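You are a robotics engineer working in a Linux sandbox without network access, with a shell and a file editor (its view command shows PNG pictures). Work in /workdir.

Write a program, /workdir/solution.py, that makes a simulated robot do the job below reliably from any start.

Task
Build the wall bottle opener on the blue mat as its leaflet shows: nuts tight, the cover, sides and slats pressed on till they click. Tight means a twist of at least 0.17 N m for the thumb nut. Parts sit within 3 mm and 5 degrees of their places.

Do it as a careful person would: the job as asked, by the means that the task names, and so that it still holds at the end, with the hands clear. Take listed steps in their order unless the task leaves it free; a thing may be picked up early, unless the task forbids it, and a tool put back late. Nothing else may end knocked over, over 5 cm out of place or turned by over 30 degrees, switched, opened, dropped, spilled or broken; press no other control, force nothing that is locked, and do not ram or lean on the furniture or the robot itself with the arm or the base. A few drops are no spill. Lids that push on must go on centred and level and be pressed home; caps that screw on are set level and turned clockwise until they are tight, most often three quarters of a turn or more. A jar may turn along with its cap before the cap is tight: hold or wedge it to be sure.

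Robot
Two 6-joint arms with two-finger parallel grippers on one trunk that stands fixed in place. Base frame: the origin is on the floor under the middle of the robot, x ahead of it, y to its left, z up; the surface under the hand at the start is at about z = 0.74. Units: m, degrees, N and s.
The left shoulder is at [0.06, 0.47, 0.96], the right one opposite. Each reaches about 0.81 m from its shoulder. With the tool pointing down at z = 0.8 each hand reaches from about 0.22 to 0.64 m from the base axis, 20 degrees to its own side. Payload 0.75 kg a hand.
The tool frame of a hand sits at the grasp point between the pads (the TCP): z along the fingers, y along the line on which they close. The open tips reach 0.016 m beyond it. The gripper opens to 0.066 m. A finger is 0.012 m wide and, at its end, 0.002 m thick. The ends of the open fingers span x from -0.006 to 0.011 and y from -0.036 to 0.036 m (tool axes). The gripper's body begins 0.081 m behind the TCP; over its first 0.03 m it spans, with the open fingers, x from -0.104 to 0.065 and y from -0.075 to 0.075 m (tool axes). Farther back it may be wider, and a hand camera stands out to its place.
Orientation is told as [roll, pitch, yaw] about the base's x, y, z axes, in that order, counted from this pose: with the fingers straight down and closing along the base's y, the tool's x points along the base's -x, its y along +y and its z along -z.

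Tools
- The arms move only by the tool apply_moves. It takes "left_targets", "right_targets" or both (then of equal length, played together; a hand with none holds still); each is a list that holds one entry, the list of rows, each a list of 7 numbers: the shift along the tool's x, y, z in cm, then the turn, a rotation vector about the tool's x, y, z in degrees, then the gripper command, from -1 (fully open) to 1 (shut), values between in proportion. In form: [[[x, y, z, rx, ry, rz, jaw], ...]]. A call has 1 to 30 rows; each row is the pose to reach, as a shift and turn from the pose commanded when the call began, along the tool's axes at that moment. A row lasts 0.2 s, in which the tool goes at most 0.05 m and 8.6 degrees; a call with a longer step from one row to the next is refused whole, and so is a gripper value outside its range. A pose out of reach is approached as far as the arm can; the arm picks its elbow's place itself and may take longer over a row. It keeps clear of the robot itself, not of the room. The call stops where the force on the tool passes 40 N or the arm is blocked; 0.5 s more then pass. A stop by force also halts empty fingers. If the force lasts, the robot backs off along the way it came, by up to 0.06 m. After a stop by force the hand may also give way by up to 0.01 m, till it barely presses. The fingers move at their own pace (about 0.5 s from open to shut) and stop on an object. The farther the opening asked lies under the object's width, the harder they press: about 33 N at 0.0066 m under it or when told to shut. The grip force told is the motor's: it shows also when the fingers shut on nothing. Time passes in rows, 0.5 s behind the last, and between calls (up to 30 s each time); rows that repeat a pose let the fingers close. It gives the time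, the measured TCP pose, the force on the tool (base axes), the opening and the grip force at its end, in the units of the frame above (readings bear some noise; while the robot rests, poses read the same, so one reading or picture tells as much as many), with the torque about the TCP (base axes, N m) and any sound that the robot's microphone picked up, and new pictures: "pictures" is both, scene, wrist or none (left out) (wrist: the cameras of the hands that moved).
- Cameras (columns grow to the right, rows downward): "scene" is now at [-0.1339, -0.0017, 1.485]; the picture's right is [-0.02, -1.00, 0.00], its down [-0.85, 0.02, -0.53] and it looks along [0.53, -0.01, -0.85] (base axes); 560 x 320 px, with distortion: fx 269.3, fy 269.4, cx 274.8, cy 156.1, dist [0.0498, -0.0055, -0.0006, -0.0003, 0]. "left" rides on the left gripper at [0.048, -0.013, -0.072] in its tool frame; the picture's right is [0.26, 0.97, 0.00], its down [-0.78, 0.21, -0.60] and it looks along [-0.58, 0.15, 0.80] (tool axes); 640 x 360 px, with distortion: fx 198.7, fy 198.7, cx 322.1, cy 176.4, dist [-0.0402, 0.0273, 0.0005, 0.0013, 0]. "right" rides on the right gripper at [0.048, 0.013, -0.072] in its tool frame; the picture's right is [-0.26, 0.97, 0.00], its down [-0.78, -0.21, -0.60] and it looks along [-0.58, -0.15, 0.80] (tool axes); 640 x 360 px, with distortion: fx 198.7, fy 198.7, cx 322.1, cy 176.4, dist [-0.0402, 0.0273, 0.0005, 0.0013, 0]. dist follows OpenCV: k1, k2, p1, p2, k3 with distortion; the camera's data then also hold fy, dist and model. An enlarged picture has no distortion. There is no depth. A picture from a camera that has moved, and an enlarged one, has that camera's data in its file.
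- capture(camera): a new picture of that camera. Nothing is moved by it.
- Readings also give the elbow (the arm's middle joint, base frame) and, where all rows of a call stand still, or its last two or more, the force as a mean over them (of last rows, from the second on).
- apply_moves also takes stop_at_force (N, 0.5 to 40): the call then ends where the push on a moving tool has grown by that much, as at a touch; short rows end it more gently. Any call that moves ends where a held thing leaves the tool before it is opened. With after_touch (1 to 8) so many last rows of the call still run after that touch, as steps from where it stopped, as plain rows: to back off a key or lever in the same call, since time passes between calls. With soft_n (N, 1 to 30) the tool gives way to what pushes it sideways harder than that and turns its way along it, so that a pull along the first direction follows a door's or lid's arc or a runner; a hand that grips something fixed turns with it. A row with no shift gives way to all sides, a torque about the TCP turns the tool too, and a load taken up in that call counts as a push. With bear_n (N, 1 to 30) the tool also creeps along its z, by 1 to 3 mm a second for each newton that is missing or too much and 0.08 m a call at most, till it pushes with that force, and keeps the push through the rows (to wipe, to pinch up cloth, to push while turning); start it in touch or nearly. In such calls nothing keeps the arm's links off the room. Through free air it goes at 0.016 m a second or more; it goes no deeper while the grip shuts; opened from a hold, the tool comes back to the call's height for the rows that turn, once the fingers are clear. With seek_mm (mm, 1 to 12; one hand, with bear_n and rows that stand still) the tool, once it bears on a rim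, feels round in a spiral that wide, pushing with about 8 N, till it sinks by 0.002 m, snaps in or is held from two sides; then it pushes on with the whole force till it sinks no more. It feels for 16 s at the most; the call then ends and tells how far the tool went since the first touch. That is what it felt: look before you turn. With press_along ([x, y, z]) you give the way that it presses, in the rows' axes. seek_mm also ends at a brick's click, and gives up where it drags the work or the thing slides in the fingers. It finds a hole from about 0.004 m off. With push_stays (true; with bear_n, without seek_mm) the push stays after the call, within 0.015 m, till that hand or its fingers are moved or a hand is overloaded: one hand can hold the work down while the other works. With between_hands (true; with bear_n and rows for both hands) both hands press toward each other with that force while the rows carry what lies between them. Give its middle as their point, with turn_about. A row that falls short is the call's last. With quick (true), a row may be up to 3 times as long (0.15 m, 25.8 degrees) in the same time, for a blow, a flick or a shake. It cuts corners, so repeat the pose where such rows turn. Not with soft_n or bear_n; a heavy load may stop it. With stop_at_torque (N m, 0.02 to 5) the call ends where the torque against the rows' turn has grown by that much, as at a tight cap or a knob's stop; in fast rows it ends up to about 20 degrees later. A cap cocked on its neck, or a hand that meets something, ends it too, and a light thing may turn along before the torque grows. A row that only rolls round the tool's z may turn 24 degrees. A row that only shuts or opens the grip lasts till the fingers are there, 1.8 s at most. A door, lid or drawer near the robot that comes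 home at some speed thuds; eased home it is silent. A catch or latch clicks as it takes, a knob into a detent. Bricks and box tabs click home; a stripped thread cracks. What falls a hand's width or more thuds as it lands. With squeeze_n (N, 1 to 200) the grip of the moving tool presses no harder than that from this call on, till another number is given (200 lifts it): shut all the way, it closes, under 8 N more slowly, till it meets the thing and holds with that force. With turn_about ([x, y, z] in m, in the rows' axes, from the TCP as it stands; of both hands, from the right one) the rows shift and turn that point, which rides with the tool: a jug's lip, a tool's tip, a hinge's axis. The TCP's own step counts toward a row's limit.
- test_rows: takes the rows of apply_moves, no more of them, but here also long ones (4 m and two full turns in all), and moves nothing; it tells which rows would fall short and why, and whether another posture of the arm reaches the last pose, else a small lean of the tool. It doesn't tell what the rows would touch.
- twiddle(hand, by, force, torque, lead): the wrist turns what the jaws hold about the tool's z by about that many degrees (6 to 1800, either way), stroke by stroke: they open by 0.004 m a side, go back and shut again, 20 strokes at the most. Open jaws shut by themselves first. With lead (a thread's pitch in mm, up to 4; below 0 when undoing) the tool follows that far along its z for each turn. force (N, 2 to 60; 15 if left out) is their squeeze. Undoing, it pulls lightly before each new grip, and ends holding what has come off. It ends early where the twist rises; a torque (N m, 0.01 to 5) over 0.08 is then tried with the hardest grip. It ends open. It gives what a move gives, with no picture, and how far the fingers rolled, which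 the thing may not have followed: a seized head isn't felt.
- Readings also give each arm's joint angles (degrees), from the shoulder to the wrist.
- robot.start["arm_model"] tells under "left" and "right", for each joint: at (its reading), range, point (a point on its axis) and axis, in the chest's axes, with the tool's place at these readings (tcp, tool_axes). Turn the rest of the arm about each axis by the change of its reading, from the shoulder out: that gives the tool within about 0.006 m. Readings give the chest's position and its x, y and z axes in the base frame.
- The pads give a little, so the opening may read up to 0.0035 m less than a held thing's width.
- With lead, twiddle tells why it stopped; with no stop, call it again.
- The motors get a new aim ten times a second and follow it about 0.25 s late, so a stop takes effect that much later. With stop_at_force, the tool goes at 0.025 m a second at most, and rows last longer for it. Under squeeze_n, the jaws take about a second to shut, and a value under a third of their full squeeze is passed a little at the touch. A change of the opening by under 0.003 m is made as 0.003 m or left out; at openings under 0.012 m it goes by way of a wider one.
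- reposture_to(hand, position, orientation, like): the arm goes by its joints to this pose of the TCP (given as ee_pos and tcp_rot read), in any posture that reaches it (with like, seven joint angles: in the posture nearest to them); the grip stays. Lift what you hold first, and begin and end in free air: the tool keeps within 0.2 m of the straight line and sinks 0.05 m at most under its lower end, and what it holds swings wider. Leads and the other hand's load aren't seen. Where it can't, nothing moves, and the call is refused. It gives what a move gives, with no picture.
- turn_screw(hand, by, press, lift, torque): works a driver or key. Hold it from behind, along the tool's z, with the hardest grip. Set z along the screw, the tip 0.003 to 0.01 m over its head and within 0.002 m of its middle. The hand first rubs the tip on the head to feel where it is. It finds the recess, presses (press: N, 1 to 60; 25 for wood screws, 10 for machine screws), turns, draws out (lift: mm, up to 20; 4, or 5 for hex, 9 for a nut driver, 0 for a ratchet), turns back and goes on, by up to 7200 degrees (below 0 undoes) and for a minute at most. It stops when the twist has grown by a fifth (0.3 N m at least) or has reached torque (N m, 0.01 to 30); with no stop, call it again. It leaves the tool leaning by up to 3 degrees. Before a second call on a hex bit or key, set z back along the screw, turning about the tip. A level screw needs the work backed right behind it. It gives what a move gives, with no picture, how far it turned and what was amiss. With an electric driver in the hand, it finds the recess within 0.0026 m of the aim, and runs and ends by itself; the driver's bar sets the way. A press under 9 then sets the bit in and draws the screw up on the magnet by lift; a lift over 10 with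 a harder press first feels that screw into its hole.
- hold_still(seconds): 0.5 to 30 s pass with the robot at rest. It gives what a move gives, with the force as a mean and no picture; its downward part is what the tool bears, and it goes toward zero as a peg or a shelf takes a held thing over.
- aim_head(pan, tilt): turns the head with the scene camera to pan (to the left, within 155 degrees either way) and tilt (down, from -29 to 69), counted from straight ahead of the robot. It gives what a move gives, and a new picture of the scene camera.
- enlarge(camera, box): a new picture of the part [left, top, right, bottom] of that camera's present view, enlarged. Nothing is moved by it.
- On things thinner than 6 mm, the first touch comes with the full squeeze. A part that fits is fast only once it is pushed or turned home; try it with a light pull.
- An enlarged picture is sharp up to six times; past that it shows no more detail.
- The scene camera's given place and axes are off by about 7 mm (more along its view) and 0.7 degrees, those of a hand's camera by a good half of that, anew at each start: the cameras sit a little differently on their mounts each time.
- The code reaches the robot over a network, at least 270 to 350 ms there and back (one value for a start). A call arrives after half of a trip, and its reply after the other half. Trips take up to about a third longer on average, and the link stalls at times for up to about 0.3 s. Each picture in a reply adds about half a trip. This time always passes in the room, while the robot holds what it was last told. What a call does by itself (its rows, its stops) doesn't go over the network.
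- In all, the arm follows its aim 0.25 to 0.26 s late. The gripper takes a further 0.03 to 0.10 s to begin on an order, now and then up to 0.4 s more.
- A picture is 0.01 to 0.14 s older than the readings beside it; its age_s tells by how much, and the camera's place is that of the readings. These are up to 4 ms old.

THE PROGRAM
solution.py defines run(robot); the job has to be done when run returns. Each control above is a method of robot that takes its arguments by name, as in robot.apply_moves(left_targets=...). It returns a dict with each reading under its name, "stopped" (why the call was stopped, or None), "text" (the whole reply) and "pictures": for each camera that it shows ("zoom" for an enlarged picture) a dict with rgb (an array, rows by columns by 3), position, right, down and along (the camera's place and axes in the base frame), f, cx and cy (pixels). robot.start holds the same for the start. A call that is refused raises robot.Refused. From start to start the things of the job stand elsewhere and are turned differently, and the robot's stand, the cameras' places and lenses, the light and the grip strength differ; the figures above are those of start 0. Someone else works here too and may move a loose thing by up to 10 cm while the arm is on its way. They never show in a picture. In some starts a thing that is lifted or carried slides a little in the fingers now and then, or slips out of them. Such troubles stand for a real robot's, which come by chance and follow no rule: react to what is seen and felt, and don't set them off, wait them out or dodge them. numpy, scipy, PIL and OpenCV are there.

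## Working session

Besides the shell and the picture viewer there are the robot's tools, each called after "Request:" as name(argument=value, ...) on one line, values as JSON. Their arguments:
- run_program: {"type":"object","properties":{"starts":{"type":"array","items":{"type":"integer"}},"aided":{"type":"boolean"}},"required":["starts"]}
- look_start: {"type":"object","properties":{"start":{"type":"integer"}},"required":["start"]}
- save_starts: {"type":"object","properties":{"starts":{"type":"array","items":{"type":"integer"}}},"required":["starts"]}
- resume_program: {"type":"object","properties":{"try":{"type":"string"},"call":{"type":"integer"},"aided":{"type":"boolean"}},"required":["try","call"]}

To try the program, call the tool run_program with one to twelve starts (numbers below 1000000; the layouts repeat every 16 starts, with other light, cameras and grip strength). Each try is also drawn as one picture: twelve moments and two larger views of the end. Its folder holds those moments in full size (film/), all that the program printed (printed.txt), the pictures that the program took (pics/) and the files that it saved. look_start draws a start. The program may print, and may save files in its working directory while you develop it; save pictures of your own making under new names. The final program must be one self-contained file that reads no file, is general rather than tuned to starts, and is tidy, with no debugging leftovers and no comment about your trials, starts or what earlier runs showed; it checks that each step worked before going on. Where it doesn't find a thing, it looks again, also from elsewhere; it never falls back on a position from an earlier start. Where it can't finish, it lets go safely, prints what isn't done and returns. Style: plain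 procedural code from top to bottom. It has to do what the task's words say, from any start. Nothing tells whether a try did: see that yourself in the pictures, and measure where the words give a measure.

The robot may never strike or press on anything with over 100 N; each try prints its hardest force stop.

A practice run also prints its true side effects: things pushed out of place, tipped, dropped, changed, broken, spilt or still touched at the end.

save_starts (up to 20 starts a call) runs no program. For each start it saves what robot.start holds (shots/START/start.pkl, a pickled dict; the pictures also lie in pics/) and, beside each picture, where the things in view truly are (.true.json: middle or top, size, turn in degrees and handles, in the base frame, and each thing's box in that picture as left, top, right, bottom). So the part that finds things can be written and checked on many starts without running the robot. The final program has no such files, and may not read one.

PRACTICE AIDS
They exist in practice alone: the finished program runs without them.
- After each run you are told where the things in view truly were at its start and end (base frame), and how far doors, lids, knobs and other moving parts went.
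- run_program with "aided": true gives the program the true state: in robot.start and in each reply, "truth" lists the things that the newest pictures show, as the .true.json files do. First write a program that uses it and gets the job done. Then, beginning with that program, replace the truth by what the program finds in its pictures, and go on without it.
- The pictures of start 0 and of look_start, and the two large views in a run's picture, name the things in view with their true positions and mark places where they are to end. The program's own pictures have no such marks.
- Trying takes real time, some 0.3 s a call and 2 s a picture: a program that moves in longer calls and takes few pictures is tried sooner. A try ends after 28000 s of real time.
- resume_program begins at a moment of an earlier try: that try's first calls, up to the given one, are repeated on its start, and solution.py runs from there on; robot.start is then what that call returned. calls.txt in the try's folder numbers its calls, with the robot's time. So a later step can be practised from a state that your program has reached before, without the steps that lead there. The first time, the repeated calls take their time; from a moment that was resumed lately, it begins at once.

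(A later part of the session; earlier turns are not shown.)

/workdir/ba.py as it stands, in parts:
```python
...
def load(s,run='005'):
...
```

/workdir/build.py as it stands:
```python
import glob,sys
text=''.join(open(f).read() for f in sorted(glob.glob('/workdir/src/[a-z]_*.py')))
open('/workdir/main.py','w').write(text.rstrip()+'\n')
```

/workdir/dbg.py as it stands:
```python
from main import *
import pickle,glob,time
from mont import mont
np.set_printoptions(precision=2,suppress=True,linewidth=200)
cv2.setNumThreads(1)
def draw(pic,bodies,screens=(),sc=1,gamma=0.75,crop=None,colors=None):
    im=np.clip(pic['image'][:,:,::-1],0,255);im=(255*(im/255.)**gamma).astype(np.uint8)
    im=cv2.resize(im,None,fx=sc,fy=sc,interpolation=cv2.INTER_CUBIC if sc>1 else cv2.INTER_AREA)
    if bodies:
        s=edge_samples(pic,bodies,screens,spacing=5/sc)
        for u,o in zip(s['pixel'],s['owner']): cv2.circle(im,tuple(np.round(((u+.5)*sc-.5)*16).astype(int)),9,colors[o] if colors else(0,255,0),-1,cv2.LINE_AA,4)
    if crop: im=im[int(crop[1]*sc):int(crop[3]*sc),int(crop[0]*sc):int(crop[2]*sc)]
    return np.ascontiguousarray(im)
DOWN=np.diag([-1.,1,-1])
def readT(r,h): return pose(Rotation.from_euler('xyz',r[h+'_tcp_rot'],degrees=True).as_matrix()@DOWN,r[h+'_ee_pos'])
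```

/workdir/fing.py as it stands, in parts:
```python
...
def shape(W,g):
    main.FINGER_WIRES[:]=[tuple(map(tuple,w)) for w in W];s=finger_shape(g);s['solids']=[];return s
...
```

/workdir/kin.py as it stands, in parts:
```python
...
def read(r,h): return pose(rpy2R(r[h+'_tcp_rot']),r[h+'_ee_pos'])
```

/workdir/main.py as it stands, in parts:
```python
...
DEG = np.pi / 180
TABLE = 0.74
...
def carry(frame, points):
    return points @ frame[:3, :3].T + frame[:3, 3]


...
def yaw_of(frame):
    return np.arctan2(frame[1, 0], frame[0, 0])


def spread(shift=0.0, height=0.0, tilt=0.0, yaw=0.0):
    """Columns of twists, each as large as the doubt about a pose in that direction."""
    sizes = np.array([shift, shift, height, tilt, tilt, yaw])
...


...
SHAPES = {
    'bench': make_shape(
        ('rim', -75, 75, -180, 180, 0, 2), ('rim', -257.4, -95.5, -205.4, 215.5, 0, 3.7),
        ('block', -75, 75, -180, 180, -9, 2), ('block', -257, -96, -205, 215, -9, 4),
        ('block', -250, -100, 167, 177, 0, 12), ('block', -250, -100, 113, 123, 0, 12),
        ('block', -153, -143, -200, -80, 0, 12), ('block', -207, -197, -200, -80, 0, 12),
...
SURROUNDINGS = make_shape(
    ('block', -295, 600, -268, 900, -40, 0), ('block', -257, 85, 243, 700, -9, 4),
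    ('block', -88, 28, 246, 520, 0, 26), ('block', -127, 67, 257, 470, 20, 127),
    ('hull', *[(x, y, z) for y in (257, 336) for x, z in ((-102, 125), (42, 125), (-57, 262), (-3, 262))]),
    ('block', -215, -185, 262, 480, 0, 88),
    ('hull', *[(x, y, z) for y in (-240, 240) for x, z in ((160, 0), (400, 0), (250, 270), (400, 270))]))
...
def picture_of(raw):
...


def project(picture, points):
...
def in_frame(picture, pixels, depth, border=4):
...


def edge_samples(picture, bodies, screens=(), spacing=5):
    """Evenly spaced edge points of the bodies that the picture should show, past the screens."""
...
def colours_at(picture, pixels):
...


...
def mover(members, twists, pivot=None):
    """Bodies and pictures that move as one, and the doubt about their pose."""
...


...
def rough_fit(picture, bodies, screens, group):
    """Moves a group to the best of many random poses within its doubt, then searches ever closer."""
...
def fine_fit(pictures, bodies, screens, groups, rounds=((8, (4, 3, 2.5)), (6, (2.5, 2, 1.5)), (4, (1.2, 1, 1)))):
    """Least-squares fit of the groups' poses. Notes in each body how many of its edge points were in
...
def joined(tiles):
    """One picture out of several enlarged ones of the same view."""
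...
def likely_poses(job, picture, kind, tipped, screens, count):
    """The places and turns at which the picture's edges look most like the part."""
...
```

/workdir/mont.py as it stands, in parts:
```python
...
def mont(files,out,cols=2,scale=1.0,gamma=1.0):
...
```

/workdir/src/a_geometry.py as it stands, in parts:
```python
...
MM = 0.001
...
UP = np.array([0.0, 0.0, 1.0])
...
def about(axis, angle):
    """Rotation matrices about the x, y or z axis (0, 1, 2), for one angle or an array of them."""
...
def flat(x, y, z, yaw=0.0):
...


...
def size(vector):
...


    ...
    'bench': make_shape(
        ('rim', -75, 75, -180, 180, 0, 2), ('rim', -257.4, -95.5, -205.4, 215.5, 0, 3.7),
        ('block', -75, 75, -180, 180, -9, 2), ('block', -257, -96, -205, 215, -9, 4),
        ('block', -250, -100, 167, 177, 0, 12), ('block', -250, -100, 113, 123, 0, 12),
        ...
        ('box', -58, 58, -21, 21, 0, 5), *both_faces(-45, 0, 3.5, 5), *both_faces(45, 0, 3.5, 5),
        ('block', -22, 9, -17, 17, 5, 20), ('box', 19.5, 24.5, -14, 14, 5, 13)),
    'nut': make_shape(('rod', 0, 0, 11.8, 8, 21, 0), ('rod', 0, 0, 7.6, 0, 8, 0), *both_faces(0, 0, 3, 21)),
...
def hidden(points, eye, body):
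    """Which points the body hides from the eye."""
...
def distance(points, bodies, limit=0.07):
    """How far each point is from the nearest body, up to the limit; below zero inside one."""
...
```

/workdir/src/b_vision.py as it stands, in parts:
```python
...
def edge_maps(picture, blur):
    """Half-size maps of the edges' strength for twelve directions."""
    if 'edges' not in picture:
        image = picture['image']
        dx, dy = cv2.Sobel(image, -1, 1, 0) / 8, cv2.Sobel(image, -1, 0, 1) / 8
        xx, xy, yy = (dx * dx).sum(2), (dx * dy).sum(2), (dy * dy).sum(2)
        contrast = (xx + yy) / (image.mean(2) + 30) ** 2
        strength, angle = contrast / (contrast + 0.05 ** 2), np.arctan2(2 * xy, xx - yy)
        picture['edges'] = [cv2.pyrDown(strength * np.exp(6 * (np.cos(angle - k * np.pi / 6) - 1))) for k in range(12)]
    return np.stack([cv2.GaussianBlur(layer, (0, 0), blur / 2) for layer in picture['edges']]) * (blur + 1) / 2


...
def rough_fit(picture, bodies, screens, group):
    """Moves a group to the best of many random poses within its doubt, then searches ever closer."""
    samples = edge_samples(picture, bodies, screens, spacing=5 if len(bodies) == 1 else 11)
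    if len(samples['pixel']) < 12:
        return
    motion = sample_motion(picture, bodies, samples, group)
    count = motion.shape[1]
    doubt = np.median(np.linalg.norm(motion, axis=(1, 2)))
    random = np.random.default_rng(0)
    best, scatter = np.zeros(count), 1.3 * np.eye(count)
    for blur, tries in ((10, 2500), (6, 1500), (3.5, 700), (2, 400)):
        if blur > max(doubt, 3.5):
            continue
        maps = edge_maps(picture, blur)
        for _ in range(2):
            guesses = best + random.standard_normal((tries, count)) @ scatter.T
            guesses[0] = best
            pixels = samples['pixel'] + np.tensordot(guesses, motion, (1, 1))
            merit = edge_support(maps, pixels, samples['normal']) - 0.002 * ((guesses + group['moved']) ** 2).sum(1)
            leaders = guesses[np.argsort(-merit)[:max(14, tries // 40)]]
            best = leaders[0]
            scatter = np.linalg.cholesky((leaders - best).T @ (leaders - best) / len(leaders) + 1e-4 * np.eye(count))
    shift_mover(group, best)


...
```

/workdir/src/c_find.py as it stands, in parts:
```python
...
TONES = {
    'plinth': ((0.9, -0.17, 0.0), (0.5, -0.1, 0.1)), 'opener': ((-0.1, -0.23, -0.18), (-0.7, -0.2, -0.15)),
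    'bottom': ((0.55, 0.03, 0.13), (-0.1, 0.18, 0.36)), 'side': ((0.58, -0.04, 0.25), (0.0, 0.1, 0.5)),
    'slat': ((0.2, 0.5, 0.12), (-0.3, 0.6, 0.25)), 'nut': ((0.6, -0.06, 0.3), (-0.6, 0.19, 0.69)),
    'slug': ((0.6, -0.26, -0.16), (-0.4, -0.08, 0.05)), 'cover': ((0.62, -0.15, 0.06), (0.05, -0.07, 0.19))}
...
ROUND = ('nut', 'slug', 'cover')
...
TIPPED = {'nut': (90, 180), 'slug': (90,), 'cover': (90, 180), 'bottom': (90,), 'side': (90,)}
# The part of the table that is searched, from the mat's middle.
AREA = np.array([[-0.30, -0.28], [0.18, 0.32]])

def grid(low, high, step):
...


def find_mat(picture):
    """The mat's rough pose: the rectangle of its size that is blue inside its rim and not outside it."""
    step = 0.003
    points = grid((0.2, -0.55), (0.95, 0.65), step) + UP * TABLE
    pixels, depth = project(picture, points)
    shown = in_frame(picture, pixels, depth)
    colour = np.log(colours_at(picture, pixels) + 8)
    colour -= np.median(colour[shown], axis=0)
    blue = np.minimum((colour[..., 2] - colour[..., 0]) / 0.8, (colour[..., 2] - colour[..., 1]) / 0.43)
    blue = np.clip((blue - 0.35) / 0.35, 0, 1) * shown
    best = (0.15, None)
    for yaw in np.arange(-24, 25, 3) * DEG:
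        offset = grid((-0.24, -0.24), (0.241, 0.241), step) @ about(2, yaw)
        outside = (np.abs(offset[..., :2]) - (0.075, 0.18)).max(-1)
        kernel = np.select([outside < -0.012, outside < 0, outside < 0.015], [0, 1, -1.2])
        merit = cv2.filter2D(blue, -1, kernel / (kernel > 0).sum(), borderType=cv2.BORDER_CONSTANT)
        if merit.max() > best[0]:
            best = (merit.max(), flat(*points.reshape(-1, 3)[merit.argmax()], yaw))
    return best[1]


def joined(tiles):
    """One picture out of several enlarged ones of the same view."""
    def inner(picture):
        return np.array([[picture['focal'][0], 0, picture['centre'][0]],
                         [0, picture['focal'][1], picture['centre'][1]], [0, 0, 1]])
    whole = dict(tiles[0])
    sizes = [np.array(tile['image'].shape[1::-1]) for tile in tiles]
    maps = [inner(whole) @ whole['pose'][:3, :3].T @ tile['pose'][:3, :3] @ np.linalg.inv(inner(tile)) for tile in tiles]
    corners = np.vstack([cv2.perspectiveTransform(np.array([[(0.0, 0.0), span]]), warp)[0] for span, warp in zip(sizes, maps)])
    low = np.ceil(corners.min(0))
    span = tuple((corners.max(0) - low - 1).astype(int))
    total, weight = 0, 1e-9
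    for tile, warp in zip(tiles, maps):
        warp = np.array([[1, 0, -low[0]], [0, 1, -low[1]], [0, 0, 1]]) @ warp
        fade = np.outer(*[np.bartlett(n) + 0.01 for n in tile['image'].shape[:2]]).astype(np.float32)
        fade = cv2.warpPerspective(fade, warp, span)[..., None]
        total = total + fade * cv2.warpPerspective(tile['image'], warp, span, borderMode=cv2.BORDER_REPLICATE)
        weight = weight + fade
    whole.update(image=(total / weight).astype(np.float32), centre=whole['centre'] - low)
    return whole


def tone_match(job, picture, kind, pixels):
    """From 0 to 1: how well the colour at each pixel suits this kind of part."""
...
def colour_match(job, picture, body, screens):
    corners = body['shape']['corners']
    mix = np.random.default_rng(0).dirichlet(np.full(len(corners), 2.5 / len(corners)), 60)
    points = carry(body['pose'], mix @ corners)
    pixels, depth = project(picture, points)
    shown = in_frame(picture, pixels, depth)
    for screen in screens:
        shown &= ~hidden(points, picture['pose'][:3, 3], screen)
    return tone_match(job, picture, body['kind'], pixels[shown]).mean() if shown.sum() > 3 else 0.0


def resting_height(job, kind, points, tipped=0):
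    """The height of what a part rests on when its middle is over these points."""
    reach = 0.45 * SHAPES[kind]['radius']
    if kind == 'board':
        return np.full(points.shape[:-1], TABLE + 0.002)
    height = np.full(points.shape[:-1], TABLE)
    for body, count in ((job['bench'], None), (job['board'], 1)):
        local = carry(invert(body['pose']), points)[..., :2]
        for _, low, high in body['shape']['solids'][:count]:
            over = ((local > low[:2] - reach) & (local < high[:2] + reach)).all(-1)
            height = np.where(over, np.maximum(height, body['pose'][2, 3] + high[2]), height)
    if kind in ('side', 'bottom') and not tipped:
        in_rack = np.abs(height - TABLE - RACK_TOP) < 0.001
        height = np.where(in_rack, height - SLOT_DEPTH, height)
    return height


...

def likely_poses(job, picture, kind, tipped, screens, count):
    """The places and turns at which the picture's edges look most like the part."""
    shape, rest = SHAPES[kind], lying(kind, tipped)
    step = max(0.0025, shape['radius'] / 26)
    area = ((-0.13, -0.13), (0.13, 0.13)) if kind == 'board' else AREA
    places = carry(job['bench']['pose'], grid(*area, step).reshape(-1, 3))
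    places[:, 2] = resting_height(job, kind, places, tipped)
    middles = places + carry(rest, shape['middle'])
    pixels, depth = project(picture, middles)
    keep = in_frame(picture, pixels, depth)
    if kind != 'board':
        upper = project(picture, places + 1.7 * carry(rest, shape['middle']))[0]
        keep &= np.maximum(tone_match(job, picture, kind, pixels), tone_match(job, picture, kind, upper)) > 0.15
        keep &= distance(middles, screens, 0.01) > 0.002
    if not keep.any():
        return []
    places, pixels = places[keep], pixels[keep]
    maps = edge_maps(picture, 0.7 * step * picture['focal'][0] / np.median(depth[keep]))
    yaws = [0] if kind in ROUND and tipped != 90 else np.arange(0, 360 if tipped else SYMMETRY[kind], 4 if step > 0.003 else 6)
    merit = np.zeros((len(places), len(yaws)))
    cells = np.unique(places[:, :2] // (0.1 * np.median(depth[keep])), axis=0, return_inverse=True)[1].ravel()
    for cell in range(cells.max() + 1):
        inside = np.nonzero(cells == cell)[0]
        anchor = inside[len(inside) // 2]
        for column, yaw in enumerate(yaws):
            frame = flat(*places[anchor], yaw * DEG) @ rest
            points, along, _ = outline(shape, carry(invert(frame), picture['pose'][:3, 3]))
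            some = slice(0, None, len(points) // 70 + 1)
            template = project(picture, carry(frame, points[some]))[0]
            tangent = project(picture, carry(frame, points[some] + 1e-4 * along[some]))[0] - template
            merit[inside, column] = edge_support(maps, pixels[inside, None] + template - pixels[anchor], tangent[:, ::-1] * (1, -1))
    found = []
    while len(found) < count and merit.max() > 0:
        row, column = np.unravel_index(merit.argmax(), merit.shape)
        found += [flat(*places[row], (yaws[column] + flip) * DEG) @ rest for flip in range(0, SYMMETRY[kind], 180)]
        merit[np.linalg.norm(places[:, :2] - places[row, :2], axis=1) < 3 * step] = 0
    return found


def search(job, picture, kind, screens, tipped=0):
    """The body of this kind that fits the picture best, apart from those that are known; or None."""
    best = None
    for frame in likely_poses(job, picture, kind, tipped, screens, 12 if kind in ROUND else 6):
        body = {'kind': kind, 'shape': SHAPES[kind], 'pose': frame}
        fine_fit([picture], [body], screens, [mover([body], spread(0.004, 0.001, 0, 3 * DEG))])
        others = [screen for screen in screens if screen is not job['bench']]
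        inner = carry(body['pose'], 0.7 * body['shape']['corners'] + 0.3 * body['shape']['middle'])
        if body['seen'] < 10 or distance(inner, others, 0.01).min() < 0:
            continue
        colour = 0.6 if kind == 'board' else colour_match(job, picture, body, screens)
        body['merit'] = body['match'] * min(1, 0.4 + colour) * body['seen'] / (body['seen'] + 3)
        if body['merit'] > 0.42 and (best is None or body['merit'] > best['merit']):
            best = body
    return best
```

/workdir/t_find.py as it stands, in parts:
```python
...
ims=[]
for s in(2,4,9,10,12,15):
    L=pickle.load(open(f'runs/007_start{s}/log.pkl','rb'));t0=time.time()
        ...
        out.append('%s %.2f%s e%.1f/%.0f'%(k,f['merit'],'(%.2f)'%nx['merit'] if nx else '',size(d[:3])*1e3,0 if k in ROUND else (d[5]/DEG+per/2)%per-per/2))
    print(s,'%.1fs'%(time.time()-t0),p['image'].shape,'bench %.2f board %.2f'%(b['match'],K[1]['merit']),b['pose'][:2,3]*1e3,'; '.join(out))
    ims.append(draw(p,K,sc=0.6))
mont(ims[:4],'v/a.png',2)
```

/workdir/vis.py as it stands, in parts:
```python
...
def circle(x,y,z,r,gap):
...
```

```bash
cd /workdir; python3 - <<'E'
s=open('src/c_find.py').read()
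s=s.replace("""    yaws = [0] if kind in ROUND""","""    for screen in screens:
        if screen['kind'] in TONES:
            corners, depths = project(picture, carry(screen['pose'], screen['shape']['corners']))
            if depths.min() > 0.01:
                covered = cv2.fillConvexPoly(np.zeros(maps.shape[1:], np.uint8), cv2.convexHull(np.int32(corners / 2)), 1)
                maps[:, covered > 0] = 0.25
    yaws = [0] if kind in ROUND""")
s=s.replace("< 3 * step] = 0","< max(0.007, 0.25 * shape['radius'])] = 0")
s=s.replace("others = [screen for screen in screens if screen is not job['bench']]","others = [screen for screen in screens if screen['kind'] != 'bench']")
s=s.replace("spread(0.004, 0.001, 0, 3 * DEG))])","spread(0.004, 0.006 if kind == 'board' else 0.001, 0, 3 * DEG))])")
s+='''def find_bench(job, picture):
    """Finds the mat, the tray and the board, and corrects the picture's pose by their known sizes."""
    rough = find_mat(picture)
    if rough is None:
        return False
    bench = job['bench'] = {'kind': 'bench', 'shape': SHAPES['bench'], 'pose': rough}
    board = job['board'] = search(job, picture, 'board', [])
    if board is None:
        return False
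    board['pose'][2, 3] = TABLE + 0.002
    movers = [mover([picture], spread(0.007, 0.01, 0.7 * DEG, 0.7 * DEG)), mover([board], spread(0.02, 0, 0, 3 * DEG))]
    rough_fit(picture, [board], [], movers[1])
    fine_fit([picture], [board], [], movers)
    movers.append(mover([bench], spread(0.015, 0, 0, 2 * DEG)))
    rough_fit(picture, [bench], [board], movers[2])
    fine_fit([picture], [bench, board], [], movers)
    job['surroundings'] = {'kind': 'surroundings', 'shape': SURROUNDINGS, 'pose': bench['pose']}
    return bench['match'] > 0.4 and board['match'] > 0.5


'''
open('src/c_find.py','w').write(s)
s=open('t_find.py').read()
a=s.index("    job={");b=s.index("    out=[]")
s=s[:a]+"    job={};ok=find_bench(job,p);b=job['bench'];K=[b,job['board'],job['surroundings']]\n"+s[b:]
s=s.replace("K[1]['merit']","K[1]['match']").replace("draw(p,K,","draw(p,K[:2]+K[3:],")
open('t_find.py','w').write(s)
E
python3 build.py;python3 t_find.py x
```

```text
2 5.5s (581, 1074, 3) bench 0.64 board 0.85 [594.31  29.72] side 0.88 e0.7/-0; side 0.87 e0.6/-0; bottom MISSING; plinth 0.91 e0.9/-0; opener 0.74 e0.9/-1; slat 0.92 e1.1/-0; slat 0.87 e1.1/-0; cover 0.84 e1.2/0; nut 0.65 e0.1/0; nut MISSING; slug 0.54 e1.4/0
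4 7.3s (592, 1090, 3) bench 0.72 board 0.84 [593.55 -18.88] side 0.88 e1.9/-0; side 0.88 e2.2/-0; bottom 0.86 e1.5/-0; plinth 0.93 e2.8/-0; opener 0.81 e2.1/-0; slat 0.93 e2.4/-1; slat 0.91 e1.6/-0; cover 0.84 e1.4/0; nut 0.85 e2.5/0; nut 0.61 e2.0/0; slug 0.57 e3.1/0
9 7.1s (539, 989, 3) bench 0.61 board 0.87 [579.93  90.77] side 0.82 e0.7/0; side 0.81 e0.7/0; bottom 0.83 e0.7/-0; plinth 0.89 e0.5/-0; opener 0.72 e0.7/-1; slat 0.84 e1.3/-0; slat 0.79 e0.7/-0; cover 0.85 e1.1/0; nut 0.83 e0.7/0; nut 0.77 e0.4/0; slug 0.65 e0.7/0
10 7.1s (598, 1091, 3) bench 0.66 board 0.83 [539.46  42.79] side 0.85 e1.8/0; side 0.85 e2.0/0; bottom 0.89 e1.3/0; plinth 0.89 e2.1/0; opener 0.83 e1.8/0; slat 0.91 e1.3/1; slat 0.81 e2.1/0; cover 0.80 e1.9/0; nut 0.85 e1.1/0; nut 0.85 e0.9/0; slug 0.62 e1.9/0
12 7.5s (565, 1032, 3) bench 0.58 board 0.84 [548.55 -66.41] side 0.80 e2.5/-0; side 0.80 e2.8/-0; bottom 0.88 e2.0/-1; plinth 0.95 e3.1/-1; opener 0.73 e2.3/0; slat 0.89 e3.0/-0; slat 0.89 e2.8/-0; cover 0.84 e2.0/0; nut 0.84 e2.7/0; nut 0.77 e2.7/0; slug 0.59 e1.6/0
15 8.7s (640, 1170, 3) bench 0.25 board 0.84 [549.92 -11.56] side 0.78 e1.8/-0; side 0.71 e2.1/-0; bottom 0.89 e1.5/-0; plinth 0.92 e2.5/-0; opener 0.76 e1.6/0; slat 0.86 e1.1/-0; slat 0.85 e1.4/-1; cover 0.81 e1.1/0; nut 0.85 e0.5/0; nut 0.82 e0.9/0; slug 0.60 e4.3/0
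```

```bash
cd /workdir; sed -i 's/for s in(2,4,9,10,12,15):/for s in(2,15):/; s/sc=0.6/sc=1/; s/mont(ims\[:4\],.v\/a.png.,2)/mont([i[80:540,180:1050] for i in ims],"v\/a.png",1)/' t_find.py; python3 t_find.py >/dev/null
```

```text
(no output)
```

View /workdir/v/a.png

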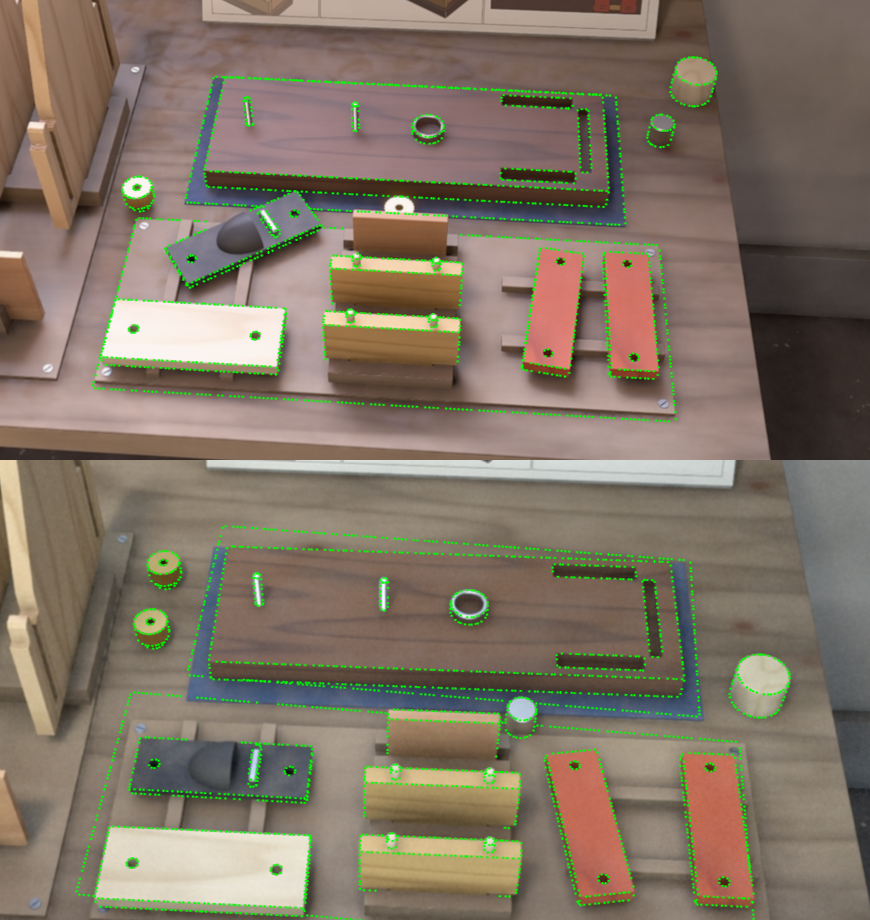

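```bash
cd /workdir; python3 - <<'E'
s=open('src/c_find.py').read()
a=s.index('def find_mat');b=s.index('def joined')
s=s[:a]+'''def find_mat(picture, board):
    """The pose of the rectangle of the mat's size that best covers the blue near the board; or None."""
    step = 0.002
    points = grid(board['pose'][:2, 3] - (0.25, 0.35), board['pose'][:2, 3] + (0.25, 0.35), step) + UP * TABLE
    pixels, depth = project(picture, points)
    covered = hidden(points.reshape(-1, 3), picture['pose'][:3, 3], board).reshape(depth.shape)
    shown = in_frame(picture, pixels, depth) & ~covered
    colour = np.log(colours_at(picture, pixels) + 8)
    colour -= np.median(colour[shown], axis=0)
    blue = np.minimum((colour[..., 2] - colour[..., 0]) / 0.8, (colour[..., 2] - colour[..., 1]) / 0.43)
    blue = np.clip((blue - 0.35) / 0.25, -0.6, 1) * shown
    best = (0.04, None)
    for yaw in np.arange(-25, 25.1, 1) * DEG:
        offset = grid((-0.2, -0.2), (0.201, 0.201), step) @ about(2, yaw)
        kernel = (np.abs(offset[..., :2]) < (0.075, 0.18)).all(-1)
        merit = cv2.filter2D(blue, -1, kernel / kernel.sum(), borderType=cv2.BORDER_CONSTANT)
        merit[np.linalg.norm(points - board['pose'][:3, 3], axis=-1) > 0.16] = 0
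        if merit.max() > best[0]:
            best = (merit.max(), flat(*points.reshape(-1, 3)[merit.argmax()], yaw))
    return best[1]


'''+s[b:]
s=s.replace("""    area = ((-0.13, -0.13), (0.13, 0.13)) if kind == 'board' else AREA
    places = carry(job['bench']['pose'], grid(*area, step).reshape(-1, 3))
""","""    if kind == 'board':
        places = grid(*BOARD_AREA, step).reshape(-1, 3)
    else:
        places = carry(job['bench']['pose'], grid(*AREA, step).reshape(-1, 3))
""")
s=s.replace("""# The part of the table that is searched, from the mat's middle.
""","""# Where the board's middle is looked for, from the robot; and the parts, from the mat's middle.
BOARD_AREA = np.array([[0.38, -0.25], [0.75, 0.33]])
""")
a=s.index('def find_bench')
s=s[:a]+'''def find_bench(job, picture):
    """Finds the board, the mat and the tray, and corrects the picture's pose by their known sizes."""
    board = search(job, picture, 'board', [])
    if board is None:
        return False
    board['pose'][2, 3] = TABLE + 0.002
    movers = [mover([picture], spread(0.007, 0.01, 0.7 * DEG, 0.7 * DEG)), mover([board], spread(0.02, 0, 0, 3 * DEG))]
    rough_fit(picture, [board], [], movers[1])
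    fine_fit([picture], [board], [], movers)
    mat = find_mat(picture, board)
    if mat is None:
        return False
    bench = {'kind': 'bench', 'shape': SHAPES['bench'], 'pose': mat}
    fine_fit([picture], [bench, board], [], movers + [mover([bench], spread(0.004, 0, 0, DEG))])
    job.update(board=board, bench=bench, surroundings={'kind': 'surroundings', 'shape': SURROUNDINGS, 'pose': bench['pose']})
    return bench['match'] > 0.35 and board['match'] > 0.55


'''
s=s.replace("12 if kind in ROUND else 6","12")
open('src/c_find.py','w').write(s)
s=open('src/a_geometry.py').read()
s=s.replace("('rim', -257.4, -95.5, -205.4, 215.5, 0, 3.7),","('box', -255, -95, -205, 215, 0, 4),").replace(" ('block', -257, -96, -205, 215, -9, 4),","")
open('src/a_geometry.py','w').write(s)
E
sed -i 's/for s in(2,15):/for s in(2,4,9,10,12,15):/' t_find.py;python3 build.py;python3 t_find.py x
```

```text
Traceback (most recent call last):
  File "/workdir/t_find.py", line 8, in <module>
    job={};ok=find_bench(job,p);b=job['bench'];K=[b,job['board'],job['surroundings']]
                                  ~~~^^^^^^^^^
KeyError: 'bench'
```

```bash
cd /workdir; cat > t1.py <<'E'
from col import *
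for s in (2,4,12):
    L=pickle.load(open(f'runs/007_start{s}/log.pkl','rb'));p=joined([picture_of(e['pictures']['zoom']) for e in L if e['tag']=='survey'])
    t0=time.time();F=likely_poses({},p,'board',0,[],12);print(s,time.time()-t0)
    for f in F:
        body={'shape':SHAPES['board'],'pose':f};print('  ',f[:2,3]*1e3,round(yaw_of(f)/DEG),'%.2f %d'%fine_fit([p],[body],[],[mover([body],spread(0.004,0.006,0,3*DEG))]),end='')
    print()
E
python3 t1.py
```

```text
2 2.002998113632202
   [582.74  33.83] -88 0.38 455   [582.74  33.83] 92 0.27 453   [393.52  40.59] -92 0.25 525   [393.52  40.59] 88 0.26 526   [393.52 283.88] 92 0.26 541   [393.52 283.88] -88 0.26 539   [461.1   33.83] -96 0.24 496   [461.1   33.83] 84 0.25 492   [575.98 -13.47] -96 0.22 456   [575.98 -13.47] 84 0.25 462   [697.62 -87.81] 180 0.31 403   [697.62 -87.81] 0 0.31 375
4 1.9592244625091553
   [589.5  -47.26] -92 0.82 475   [589.5  -47.26] 88 0.58 475   [393.52 216.3 ] -92 0.27 526   [393.52 216.3 ] 88 0.21 528   [393.52 263.6 ] -92 0.28 466   [393.52 263.6 ] 88 0.26 417   [589.5    0.04] 84 0.27 466   [589.5    0.04] -96 0.26 467   [393.52 -13.47] 92 0.27 542   [393.52 -13.47] -88 0.23 538   [582.74 -94.57] -96 0.24 472   [582.74 -94.57] 84 0.25 477
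12 1.8954472541809082
   [582.74 -81.05] -92 0.78 421   [582.74 -81.05] 88 0.58 419   [744.93 -94.57] 92 0.32 375   [744.93 -94.57] -88 0.36 379   [ 744.93 -141.87] 92 0.37 378   [ 744.93 -141.87] -88 0.36 379   [582.74 -33.75] -92 0.51 423   [582.74 -33.75] 88 0.51 418   [643.56 -81.05] -88 0.27 404   [643.56 -81.05] 92 0.24 400   [575.98  13.56] 92 0.29 415   [575.98  13.56] -88 0.27 417
```

```bash
cd /workdir; python3 - <<'E'
s=open('src/b_vision.py').read()
s=s.replace("""    return np.stack([cv2.GaussianBlur(layer, (0, 0), blur / 2) for layer in picture['edges']]) * (blur + 1) / 2
""","""    if blur not in picture:
        picture[blur] = np.stack([cv2.GaussianBlur(layer, (0, 0), blur / 2) for layer in picture['edges']]) * (blur + 1) / 2
    return picture[blur]
""").replace("(10, 2500), (6, 1500), (3.5, 700), (2, 400)","(10, 2500), (6, 1500), (3, 600), (2, 300)").replace("max(doubt, 3.5)","max(doubt, 3)")
s=s.replace("        maps = edge_maps(picture, blur)\n        for _ in range(2):\n","        maps, tries = edge_maps(picture, blur), tries * count // 6\n        for _ in range(2):\n")
open('src/b_vision.py','w').write(s)
s=open('src/c_find.py').read()
s=s.replace("maps = edge_maps(picture, 0.7 * step * picture['focal'][0] / np.median(depth[keep]))","maps = edge_maps(picture, 6 if kind == 'board' else 3).copy()")
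s=s.replace("""        fine_fit([picture], [body], screens, [mover([body], spread(0.004, 0.006 if kind == 'board' else 0.001, 0, 3 * DEG))])
""","""        rough_fit(picture, [body], screens, mover([body], spread(0.005 if kind == 'board' else 0.002, 0, 0, 2 * DEG)))
        fine_fit([picture], [body], screens, [mover([body], spread(0.004, 0.006 if kind == 'board' else 0.001, 0, 3 * DEG))])
""")
open('src/c_find.py','w').write(s)
E
python3 build.py;python3 t_find.py x
```

```text
2 10.9s (581, 1074, 3) bench 0.60 board 0.84 [595.26  28.3 ] side 0.88 e1.2/-0; side 0.87 e1.4/-0; bottom 0.61 e0.7/-0; plinth 0.91 e1.3/-0; opener 0.74 e1.0/-0; slat 0.92 e1.5/-0; slat 0.88 e1.7/-0; cover 0.81 e1.1/0; nut 0.66 e0.1/0; nut MISSING; slug 0.54 e1.3/0
4 12.9s (592, 1090, 3) bench 0.64 board 0.83 [588.82 -17.22] side 0.88 e2.0/-0; side 0.88 e1.6/-0; bottom 0.87 e1.3/-0; plinth 0.93 e2.3/-0; opener 0.81 e1.7/-0; slat 0.93 e2.3/-1; slat 0.91 e1.6/-0; cover 0.84 e1.3/0; nut 0.85 e2.8/0; nut 0.62 e2.3/0; slug 0.54 e3.3/0
9 11.6s (539, 989, 3) bench 0.55 board 0.83 [578.38  88.88] side 0.81 e1.7/0; side 0.81 e1.9/-0; bottom 0.81 e1.0/0; plinth 0.89 e1.4/-0; opener 0.72 e1.4/-1; slat 0.83 e1.4/-0; slat 0.79 e1.5/-0; cover 0.79 e0.9/0; nut 0.84 e0.6/0; nut 0.78(0.73) e1.2/0; slug MISSING
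10 12.3s (598, 1091, 3) bench 0.59 board 0.81 [535.69  43.74] side 0.85 e1.8/0; side 0.85 e2.0/0; bottom 0.89 e1.2/0; plinth 0.89 e2.2/0; opener 0.83 e2.0/0; slat 0.90 e1.1/1; slat 0.81 e1.7/0; cover 0.79 e1.6/0; nut 0.86 e0.8/0; nut 0.85 e0.8/0; slug 0.62 e1.5/0
12 11.9s (565, 1032, 3) bench 0.50 board 0.86 [543.4 -66.1] side 0.80 e2.2/-1; side 0.80 e2.5/-0; bottom 0.88 e1.8/-1; plinth 0.95 e3.0/-0; opener 0.73 e2.3/-180; slat 0.90 e2.4/-0; slat 0.89 e2.6/-0; cover 0.84 e1.8/0; nut 0.85 e2.7/0; nut 0.77 e2.3/0; slug 0.60 e1.6/0
15 12.4s (640, 1170, 3) bench 0.55 board 0.84 [540.61 -10.04] side 0.79 e0.6/0; side 0.76 e0.7/-0; bottom 0.89 e0.7/-0; plinth 0.92 e1.2/-0; opener 0.78 e1.0/0; slat 0.87 e1.0/-0; slat 0.86 e0.9/0; cover 0.81 e1.2/0; nut 0.84 e0.6/0; nut 0.82 e0.1/0; slug 0.68 e2.0/0
```

```bash
cd /workdir; cat > t2.py <<'E'
from col import *
D,sets=pickle.load(open('ba.pkl','rb'));C=[]
for s,(V,th,_) in sets.items():
    T=[t for k,t in th if k=='opener'][0]
    for v in V:
        p={'pose':v['Tc'],'focal':v['f'],'centre':v['c'],'lens':v['dist'],'image':v['rgb'].astype(np.float32)}
        b={'shape':SHAPES['opener'],'pose':T};uv,d=project(p,carry(T,np.array([[-.025,0,.01],[.03,0,.01]])))
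        if in_frame(p,uv,d,40).all() and ('hand' not in v or uv[:,1].max()<190):C.append((v['f'][0]/d.mean(),p,b,uv.mean(0)))
C.sort(key=lambda c:-c[0]);ims=[]
for sc,p,b,c in C[:6]:
    k=4500/sc;im=draw(p,[b],sc=k,gamma=.5);x,y=(c*k).astype(int);im=cv2.copyMakeBorder(im,300,300,300,300,0);ims.append(im[y+300-130:y+300+130,x+300-200:x+300+200])
mont(ims,'v/a.png',3)
s=9
L=pickle.load(open(f'runs/007_start{s}/log.pkl','rb'));p=joined([picture_of(e['pictures']['zoom']) for e in L if e['tag']=='survey'])
job={};find_bench(job,p);K=[job['bench'],job['board'],job['surroundings']];print(job['bench']['pose'][:3,3]*1e3,job['board']['pose'][:3,3]*1e3)
for k in('nut','nut','nut','slug'):
    f=search(job,p,k,K)
    if f:print(k,f['pose'][:3,3]*1e3,f['match'],f['seen'],f['merit']);K.append(f)
E
python3 t2.py
```

```text
[578.38  88.88 740.  ] [578.93  88.87 742.  ]
nut [539.92 293.78 740.04] 0.8996318722457927 39 0.8353724527996647
nut [686.53 275.64 740.11] 0.8431714350709019 35 0.7766052691442518
nut [662.48 267.64 761.85] 0.7910289252425496 38 0.7331487599808997
```

View /workdir/v/a.png

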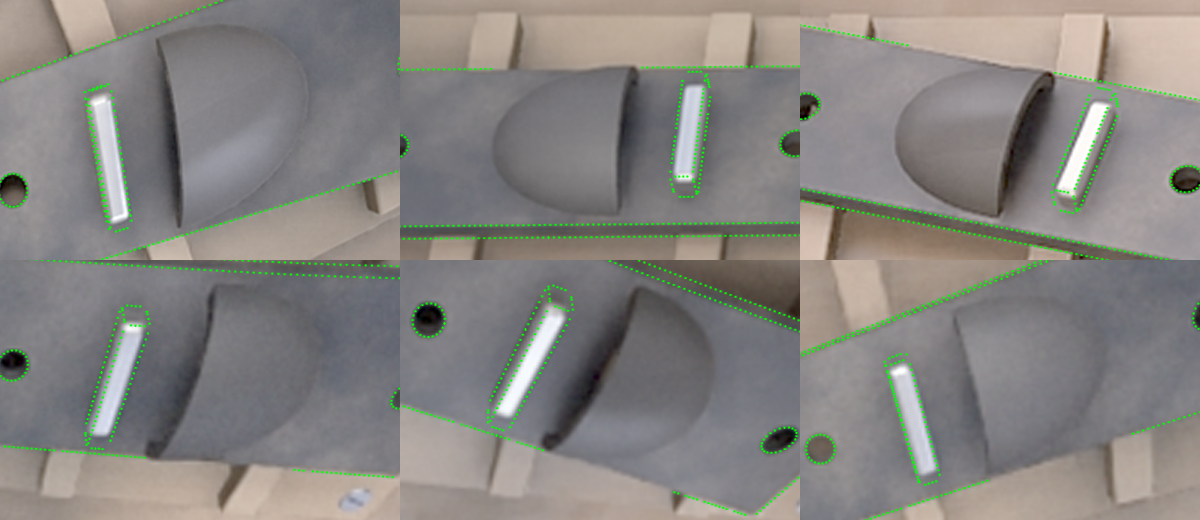

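```bash
cd /workdir; python3 - <<'E'
s=open('src/b_vision.py').read()
s=s.replace("- 0.002 * ((guesses","- 0.006 * ((guesses")
open('src/b_vision.py','w').write(s)
s=open('src/a_geometry.py').read()
s=s.replace("('block', -22, 9, -17, 17, 5, 20), ('box', 19.5, 24.5, -14, 14, 5, 13)),","""('hull', (-23, -5, 5), (-23, 5, 5), *[(x, y, z) for x, w, h in ((-12, 16, 16), (9, 19, 21))
                                              for y, z in ((-w, 5), (-0.65 * w, h), (0.65 * w, h), (w, 5))]),
        ('rim', 20, 24, -12.5, 12.5, 5, 12), ('block', 20, 24, -12.5, 12.5, 5, 12)),""")
open('src/a_geometry.py','w').write(s)
s=open('src/c_find.py').read()
s=s.replace("""        if body['seen'] < 10 or distance(inner, others, 0.01).min() < 0:
            continue
""","""        if body['seen'] < 10 or distance(inner, others, 0.01).min() < 0 or in_line(picture, body, others):
            continue
        if kind == 'opener' and bar_contrast(picture, body) < 0:
            continue
""")
s=s.replace("def search(job","""def middle_of(body):
    return carry(body['pose'], body['shape']['middle'])


def in_line(picture, body, others):
    \"\"\"Whether the body only covers a known one of its kind.\"\"\"
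    eye = picture['pose'][:3, 3]
    ray = (middle_of(body) - eye) / size(middle_of(body) - eye)
    return any(other['kind'] == body['kind'] and size(np.cross(middle_of(other) - eye, ray)) < 0.008 for other in others)


def bar_contrast(picture, opener):
    \"\"\"Above zero if the opener's shiny bar is at the end where its pose has it.\"\"\"
    spots = (grid((19, -8), (25.1, 8.1), 1) + (0, 0, 12)) * MM
    bar, hood = [colours_at(picture, project(picture, carry(opener['pose'], spots * (end, 1, 1)))[0]) for end in (1, -1)]
    return np.ptp(bar.mean((1, 2))) - np.ptp(hood.mean((1, 2)))


def search(job""")
open('src/c_find.py','w').write(s)
E
python3 build.py; cat > t2.py <<'E'
from col import *
s=9
L=pickle.load(open(f'runs/007_start{s}/log.pkl','rb'));p=joined([picture_of(e['pictures']['zoom']) for e in L if e['tag']=='survey'])
job={};find_bench(job,p);K=[job['bench'],job['board'],job['surroundings']]
for f in likely_poses(job,p,'slug',0,K,12):
    b={'kind':'slug','shape':SHAPES['slug'],'pose':f};rough_fit(p,[b],K,mover([b],spread(0.002,0,0,2*DEG)));fine_fit([p],[b],K,[mover([b],spread(.004,.001,0,3*DEG))]);print(f[:3,3]*1e3,b['pose'][:3,3]*1e3,b['seen'],'%.2f %.2f'%(b['match'],colour_match(job,p,b,K)))
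E
python3 t2.py;python3 t_find.py x
```

```text
[563.21  71.51 761.7 ] [567.45  71.92 761.74] 28 0.70 0.35
[576.93 -66.13 761.7 ] [578.51 -65.31 761.79] 27 0.47 0.15
[440.35  32.65 744.  ] [442.27  32.3  744.03] 31 0.40 0.59
[551.93 -65.89 761.7 ] [552.51 -64.77 761.71] 29 0.35 0.16
[432.85  32.72 744.  ] [428.87  30.84 743.81] 31 0.39 0.81
[559.43 -65.96 761.7 ] [559.27 -64.92 761.7 ] 28 0.37 0.17
[569.43 -66.06 761.7 ] [571.49 -64.72 761.75] 27 0.40 0.15
[387.82  30.64 744.  ] [387.09  29.64 743.98] 31 0.28 0.69
[425.35  32.79 744.  ] [428.02  30.64 744.05] 31 0.37 0.82
[431.61 167.74 744.  ] [429.66 169.28 743.96] 30 0.38 0.19
[439.11 167.67 744.  ] [440.86 166.71 743.96] 29 0.35 0.15
[564.38 -71.01 761.7 ] [560.6  -70.84 761.5 ] 29 0.37 0.14
2 10.7s (581, 1074, 3) bench 0.60 board 0.84 [595.23  28.15] side 0.88 e1.2/-0; side 0.87 e1.4/-0; bottom 0.61 e0.7/-0; plinth 0.91 e1.3/-0; opener 0.75 e0.8/-0; slat 0.92 e1.5/-0; slat 0.87 e1.7/-0; cover 0.83 e1.0/0; nut 0.66 e0.0/0; nut MISSING; slug 0.54 e1.3/0
4 11.4s (592, 1090, 3) bench 0.64 board 0.83 [588.82 -17.22] side 0.88 e2.0/-0; side 0.88 e1.6/-0; bottom 0.87 e1.3/-0; plinth 0.93 e2.3/-0; opener 0.86 e1.6/-0; slat 0.93 e2.3/-1; slat 0.91 e1.6/-0; cover 0.84 e1.3/0; nut 0.85 e2.9/0; nut 0.61 e2.0/0; slug 0.54 e3.3/0
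9 10.2s (539, 989, 3) bench 0.55 board 0.83 [578.38  88.87] side 0.81 e1.7/0; side 0.81 e1.9/-0; bottom 0.81 e1.0/0; plinth 0.89 e1.4/-0; opener 0.79 e1.4/-1; slat 0.83 e1.4/-0; slat 0.79 e1.5/-0; cover 0.79 e0.9/0; nut 0.84 e0.6/0; nut 0.78 e1.3/0; slug MISSING
10 10.8s (598, 1091, 3) bench 0.59 board 0.81 [535.7   43.74] side 0.85 e1.8/0; side 0.85 e2.0/0; bottom 0.89 e1.2/0; plinth 0.89 e2.2/0; opener 0.88 e1.9/0; slat 0.90 e1.1/1; slat 0.81 e1.7/0; cover 0.79 e1.6/0; nut 0.85 e0.8/0; nut 0.85 e0.8/0; slug 0.62 e1.5/0
12 11.1s (565, 1032, 3) bench 0.50 board 0.86 [543.41 -66.1 ] side 0.80 e2.2/-1; side 0.80 e2.4/-0; bottom 0.88 e1.8/-1; plinth 0.95 e3.0/-0; opener 0.78 e2.2/0; slat 0.89 e2.4/-0; slat 0.89 e2.6/-0; cover 0.84 e1.8/0; nut 0.85 e2.6/0; nut 0.77 e2.3/0; slug 0.59 e1.6/0
15 12.4s (640, 1170, 3) bench 0.55 board 0.84 [540.6  -10.04] side 0.79 e0.6/0; side 0.76 e0.7/-0; bottom 0.89 e0.7/-0; plinth 0.92 e1.2/-0; opener 0.85 e0.4/0; slat 0.87 e1.0/-0; slat 0.86 e0.9/0; cover 0.81 e1.2/0; nut 0.84 e0.7/0; nut 0.82 e0.1/0; slug 0.67 e1.9/0
```

```bash
cd /workdir; python3 - <<'E'
s=open('src/c_find.py').read()
a=s.index("    maps = edge_maps(picture, 6 if");b=s.index("    yaws = [0] if")
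s=s[:a]+"    maps = unexplained(picture, edge_maps(picture, 6 if kind == 'board' else 3), screens)\n"+s[b:]
s=s.replace("def likely_poses(","""def unexplained(picture, maps, known):
    \"\"\"The edge maps with what the known bodies account for toned down.\"\"\"
    covered = np.zeros(maps.shape[1:], np.uint8)
    for body in known:
        corners, depths = project(picture, carry(body['pose'], body['shape']['corners']))
        if body['kind'] in TONES and depths.min() > 0.01:
            cv2.fillConvexPoly(covered, cv2.convexHull(np.int32(corners / 2)), 1)
        elif body['kind'] in ('board', 'bench'):
            for pixel in edge_samples(picture, [body], spacing=3)['pixel']:
                cv2.circle(covered, np.int32(pixel / 2 + 0.5), 2, 1, -1)
    return np.where(covered > 0, np.float32(0.2), maps)


def likely_poses(""")
s=s.replace("""    keep = in_frame(picture, pixels, depth)
    if kind != 'board':
        upper = project(picture, places + 1.7 * carry(rest, shape['middle']))[0]
        keep &= np.maximum(tone_match(job, picture, kind, pixels), tone_match(job, picture, kind, upper)) > 0.15
        keep &= distance(middles, screens, 0.01) > 0.002
""","""    tone = np.ones(len(places))
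    if kind != 'board':
        upper = project(picture, places + 1.9 * carry(rest, shape['middle']))[0]
        tone = np.maximum(tone_match(job, picture, kind, pixels), tone_match(job, picture, kind, upper))
    keep = in_frame(picture, pixels, depth) & (tone > 0.15) & (distance(middles, screens, 0.01) > 0.002)
""")
s=s.replace("    found = []\n","    merit *= 1 + tone[keep, None]\n    found = []\n")
open('src/c_find.py','w').write(s)
E
python3 build.py;python3 t2.py | head -4;python3 t_find.py x
```

```text
[427.85  32.77 744.  ] [427.83  30.61 744.03] 31 0.37 0.82
[437.85  32.68 744.  ] [441.82  32.15 744.09] 31 0.42 0.59
[390.32  30.62 744.  ] [387.26  29.63 743.91] 31 0.28 0.69
[ 488.57 -157.81  740.  ] [ 487.88 -157.5   739.95] 30 0.70 0.89
2 11.2s (581, 1074, 3) bench 0.60 board 0.84 [595.23  28.15] side 0.88 e1.2/-0; side 0.87(0.52) e1.4/-0; bottom 0.61 e0.7/-0; plinth 0.91 e1.3/-0; opener 0.75 e0.8/-0; slat 0.92 e1.5/-0; slat 0.87 e1.7/-0; cover 0.83 e1.0/0; nut 0.66 e0.0/0; nut MISSING; slug 0.54 e1.3/0
4 12.3s (592, 1090, 3) bench 0.64 board 0.83 [588.82 -17.22] side 0.88 e2.0/-0; side 0.88 e1.6/-0; bottom 0.87 e1.3/-0; plinth 0.93 e2.3/-0; opener 0.86 e1.6/-0; slat 0.93 e2.3/-1; slat 0.91 e1.6/-0; cover 0.84 e1.3/0; nut 0.85 e2.9/0; nut 0.61 e1.9/0; slug 0.54 e3.3/0
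9 10.7s (539, 989, 3) bench 0.55 board 0.83 [578.38  88.87] side 0.81 e1.7/0; side 0.81 e1.9/-0; bottom 0.81 e1.0/0; plinth 0.89 e1.4/-0; opener 0.79 e1.4/-1; slat 0.83 e1.4/-0; slat 0.79 e1.5/-0; cover 0.79 e0.9/0; nut 0.84 e0.6/0; nut 0.78 e1.3/0; slug 0.63 e1.1/0
10 11.6s (598, 1091, 3) bench 0.59 board 0.81 [535.7   43.74] side 0.85 e2.0/0; side 0.52 e13.3/0; bottom 0.89 e1.2/0; plinth 0.89 e2.2/0; opener 0.88 e1.9/0; slat 0.90 e1.1/1; slat 0.81 e1.7/0; cover 0.79 e1.6/0; nut 0.85 e0.8/0; nut 0.85(0.48) e0.8/0; slug 0.62 e1.5/0
12 11.9s (565, 1032, 3) bench 0.50 board 0.86 [543.41 -66.1 ] side 0.80 e2.2/-1; side 0.80(0.52) e2.4/-0; bottom 0.88 e1.8/-1; plinth 0.95 e3.0/-0; opener 0.78 e2.2/0; slat 0.89 e2.4/-0; slat 0.89 e2.6/-0; cover 0.84 e1.8/0; nut 0.85 e2.8/0; nut 0.77 e2.3/0; slug 0.59 e1.6/0
15 12.0s (640, 1170, 3) bench 0.55 board 0.84 [540.6  -10.04] side 0.79 e0.6/0; side 0.76 e0.7/-0; bottom 0.89 e0.7/-0; plinth 0.92 e1.2/-0; opener 0.85 e0.4/0; slat 0.87 e1.0/-0; slat 0.86 e0.9/0; cover 0.82 e1.2/0; nut 0.84 e0.7/0; nut 0.82 e0.1/0; slug 0.68 e1.6/0
```

```bash
cd /workdir; python3 - <<'E'
s=open('src/c_find.py').read()
s=s.replace("np.where(covered > 0, np.float32(0.2), maps)","np.where(covered > 0, np.float32(0.25), np.minimum(maps, 0.7))")
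s=s.replace("< max(0.007, 0.25 * shape['radius'])] = 0","< 3.2 * step] = 0")
s=s.replace("mover([body], spread(0.005 if kind == 'board' else 0.002, 0, 0, 2 * DEG))","mover([body], spread(0.002 if kind in ROUND else 0.005, 0, 0, 2 * DEG))")
open('src/c_find.py','w').write(s)
E
python3 build.py;python3 t2.py | head -3;python3 t_find.py x
```

```text
[425.34  32.8  744.  ] [428.02  30.65 744.05] 31 0.37 0.82
[ 488.57 -157.8   740.  ] [ 487.85 -157.49  739.95] 30 0.70 0.89
[390.3   28.13 744.  ] [387.27  29.62 743.91] 31 0.28 0.70
2 12.0s (581, 1074, 3) bench 0.60 board 0.84 [595.24  28.16] side 0.88 e1.2/-0; side 0.87 e1.4/-0; bottom 0.61 e0.7/-0; plinth 0.91 e1.3/-0; opener 0.75 e0.8/-0; slat 0.92 e1.5/-0; slat 0.88 e1.7/-0; cover 0.81(0.44) e1.1/0; nut 0.66 e0.1/0; nut MISSING; slug 0.54 e1.3/0
4 13.6s (592, 1090, 3) bench 0.64 board 0.83 [588.83 -17.22] side 0.88 e2.0/-0; side 0.88 e1.6/-0; bottom 0.87 e1.3/-0; plinth 0.93 e2.3/-0; opener 0.86 e1.6/-0; slat 0.93 e2.4/-1; slat 0.91 e1.7/-0; cover 0.84 e1.3/0; nut 0.85 e2.9/0; nut 0.61 e1.9/0; slug 0.54 e3.3/0
9 13.4s (539, 989, 3) bench 0.55 board 0.83 [578.37  88.88] side 0.81 e1.7/-0; side 0.81 e1.9/-0; bottom 0.82 e1.0/-1; plinth 0.89 e1.4/-0; opener 0.79 e1.4/-1; slat 0.83 e1.4/-0; slat 0.79 e1.5/-0; cover 0.80 e0.9/0; nut 0.84 e0.6/0; nut 0.78 e1.4/0; slug 0.63 e1.1/0
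10 13.3s (598, 1091, 3) bench 0.59 board 0.81 [535.7   43.74] side 0.85 e1.8/0; side 0.48 e44.9/-90; bottom 0.89 e1.2/0; plinth 0.89 e2.2/0; opener 0.88 e1.9/0; slat 0.90 e1.1/1; slat 0.81 e1.6/0; cover 0.79 e1.6/0; nut 0.85 e0.8/0; nut 0.85 e0.9/0; slug 0.62 e1.5/0
12 11.3s (565, 1032, 3) bench 0.51 board 0.87 [542.97 -66.1 ] side 0.80 e2.1/-1; side MISSING; bottom 0.88 e1.9/-1; plinth 0.95 e3.2/-0; opener 0.78 e2.3/0; slat 0.90 e2.2/-0; slat 0.89 e2.3/-0; cover 0.83 e1.7/0; nut 0.85 e2.5/0; nut 0.77(0.43) e2.1/0; slug 0.60 e1.6/0
15 12.8s (640, 1170, 3) bench 0.55 board 0.84 [540.61 -10.04] side 0.79 e0.6/0; side MISSING; bottom 0.89 e0.7/-0; plinth 0.92 e1.1/-0; opener 0.85 e0.4/0; slat 0.87 e1.0/-0; slat 0.86 e0.9/0; cover 0.81 e1.2/0; nut 0.84 e0.7/0; nut 0.82 e0.1/0; slug 0.68 e1.6/0
```

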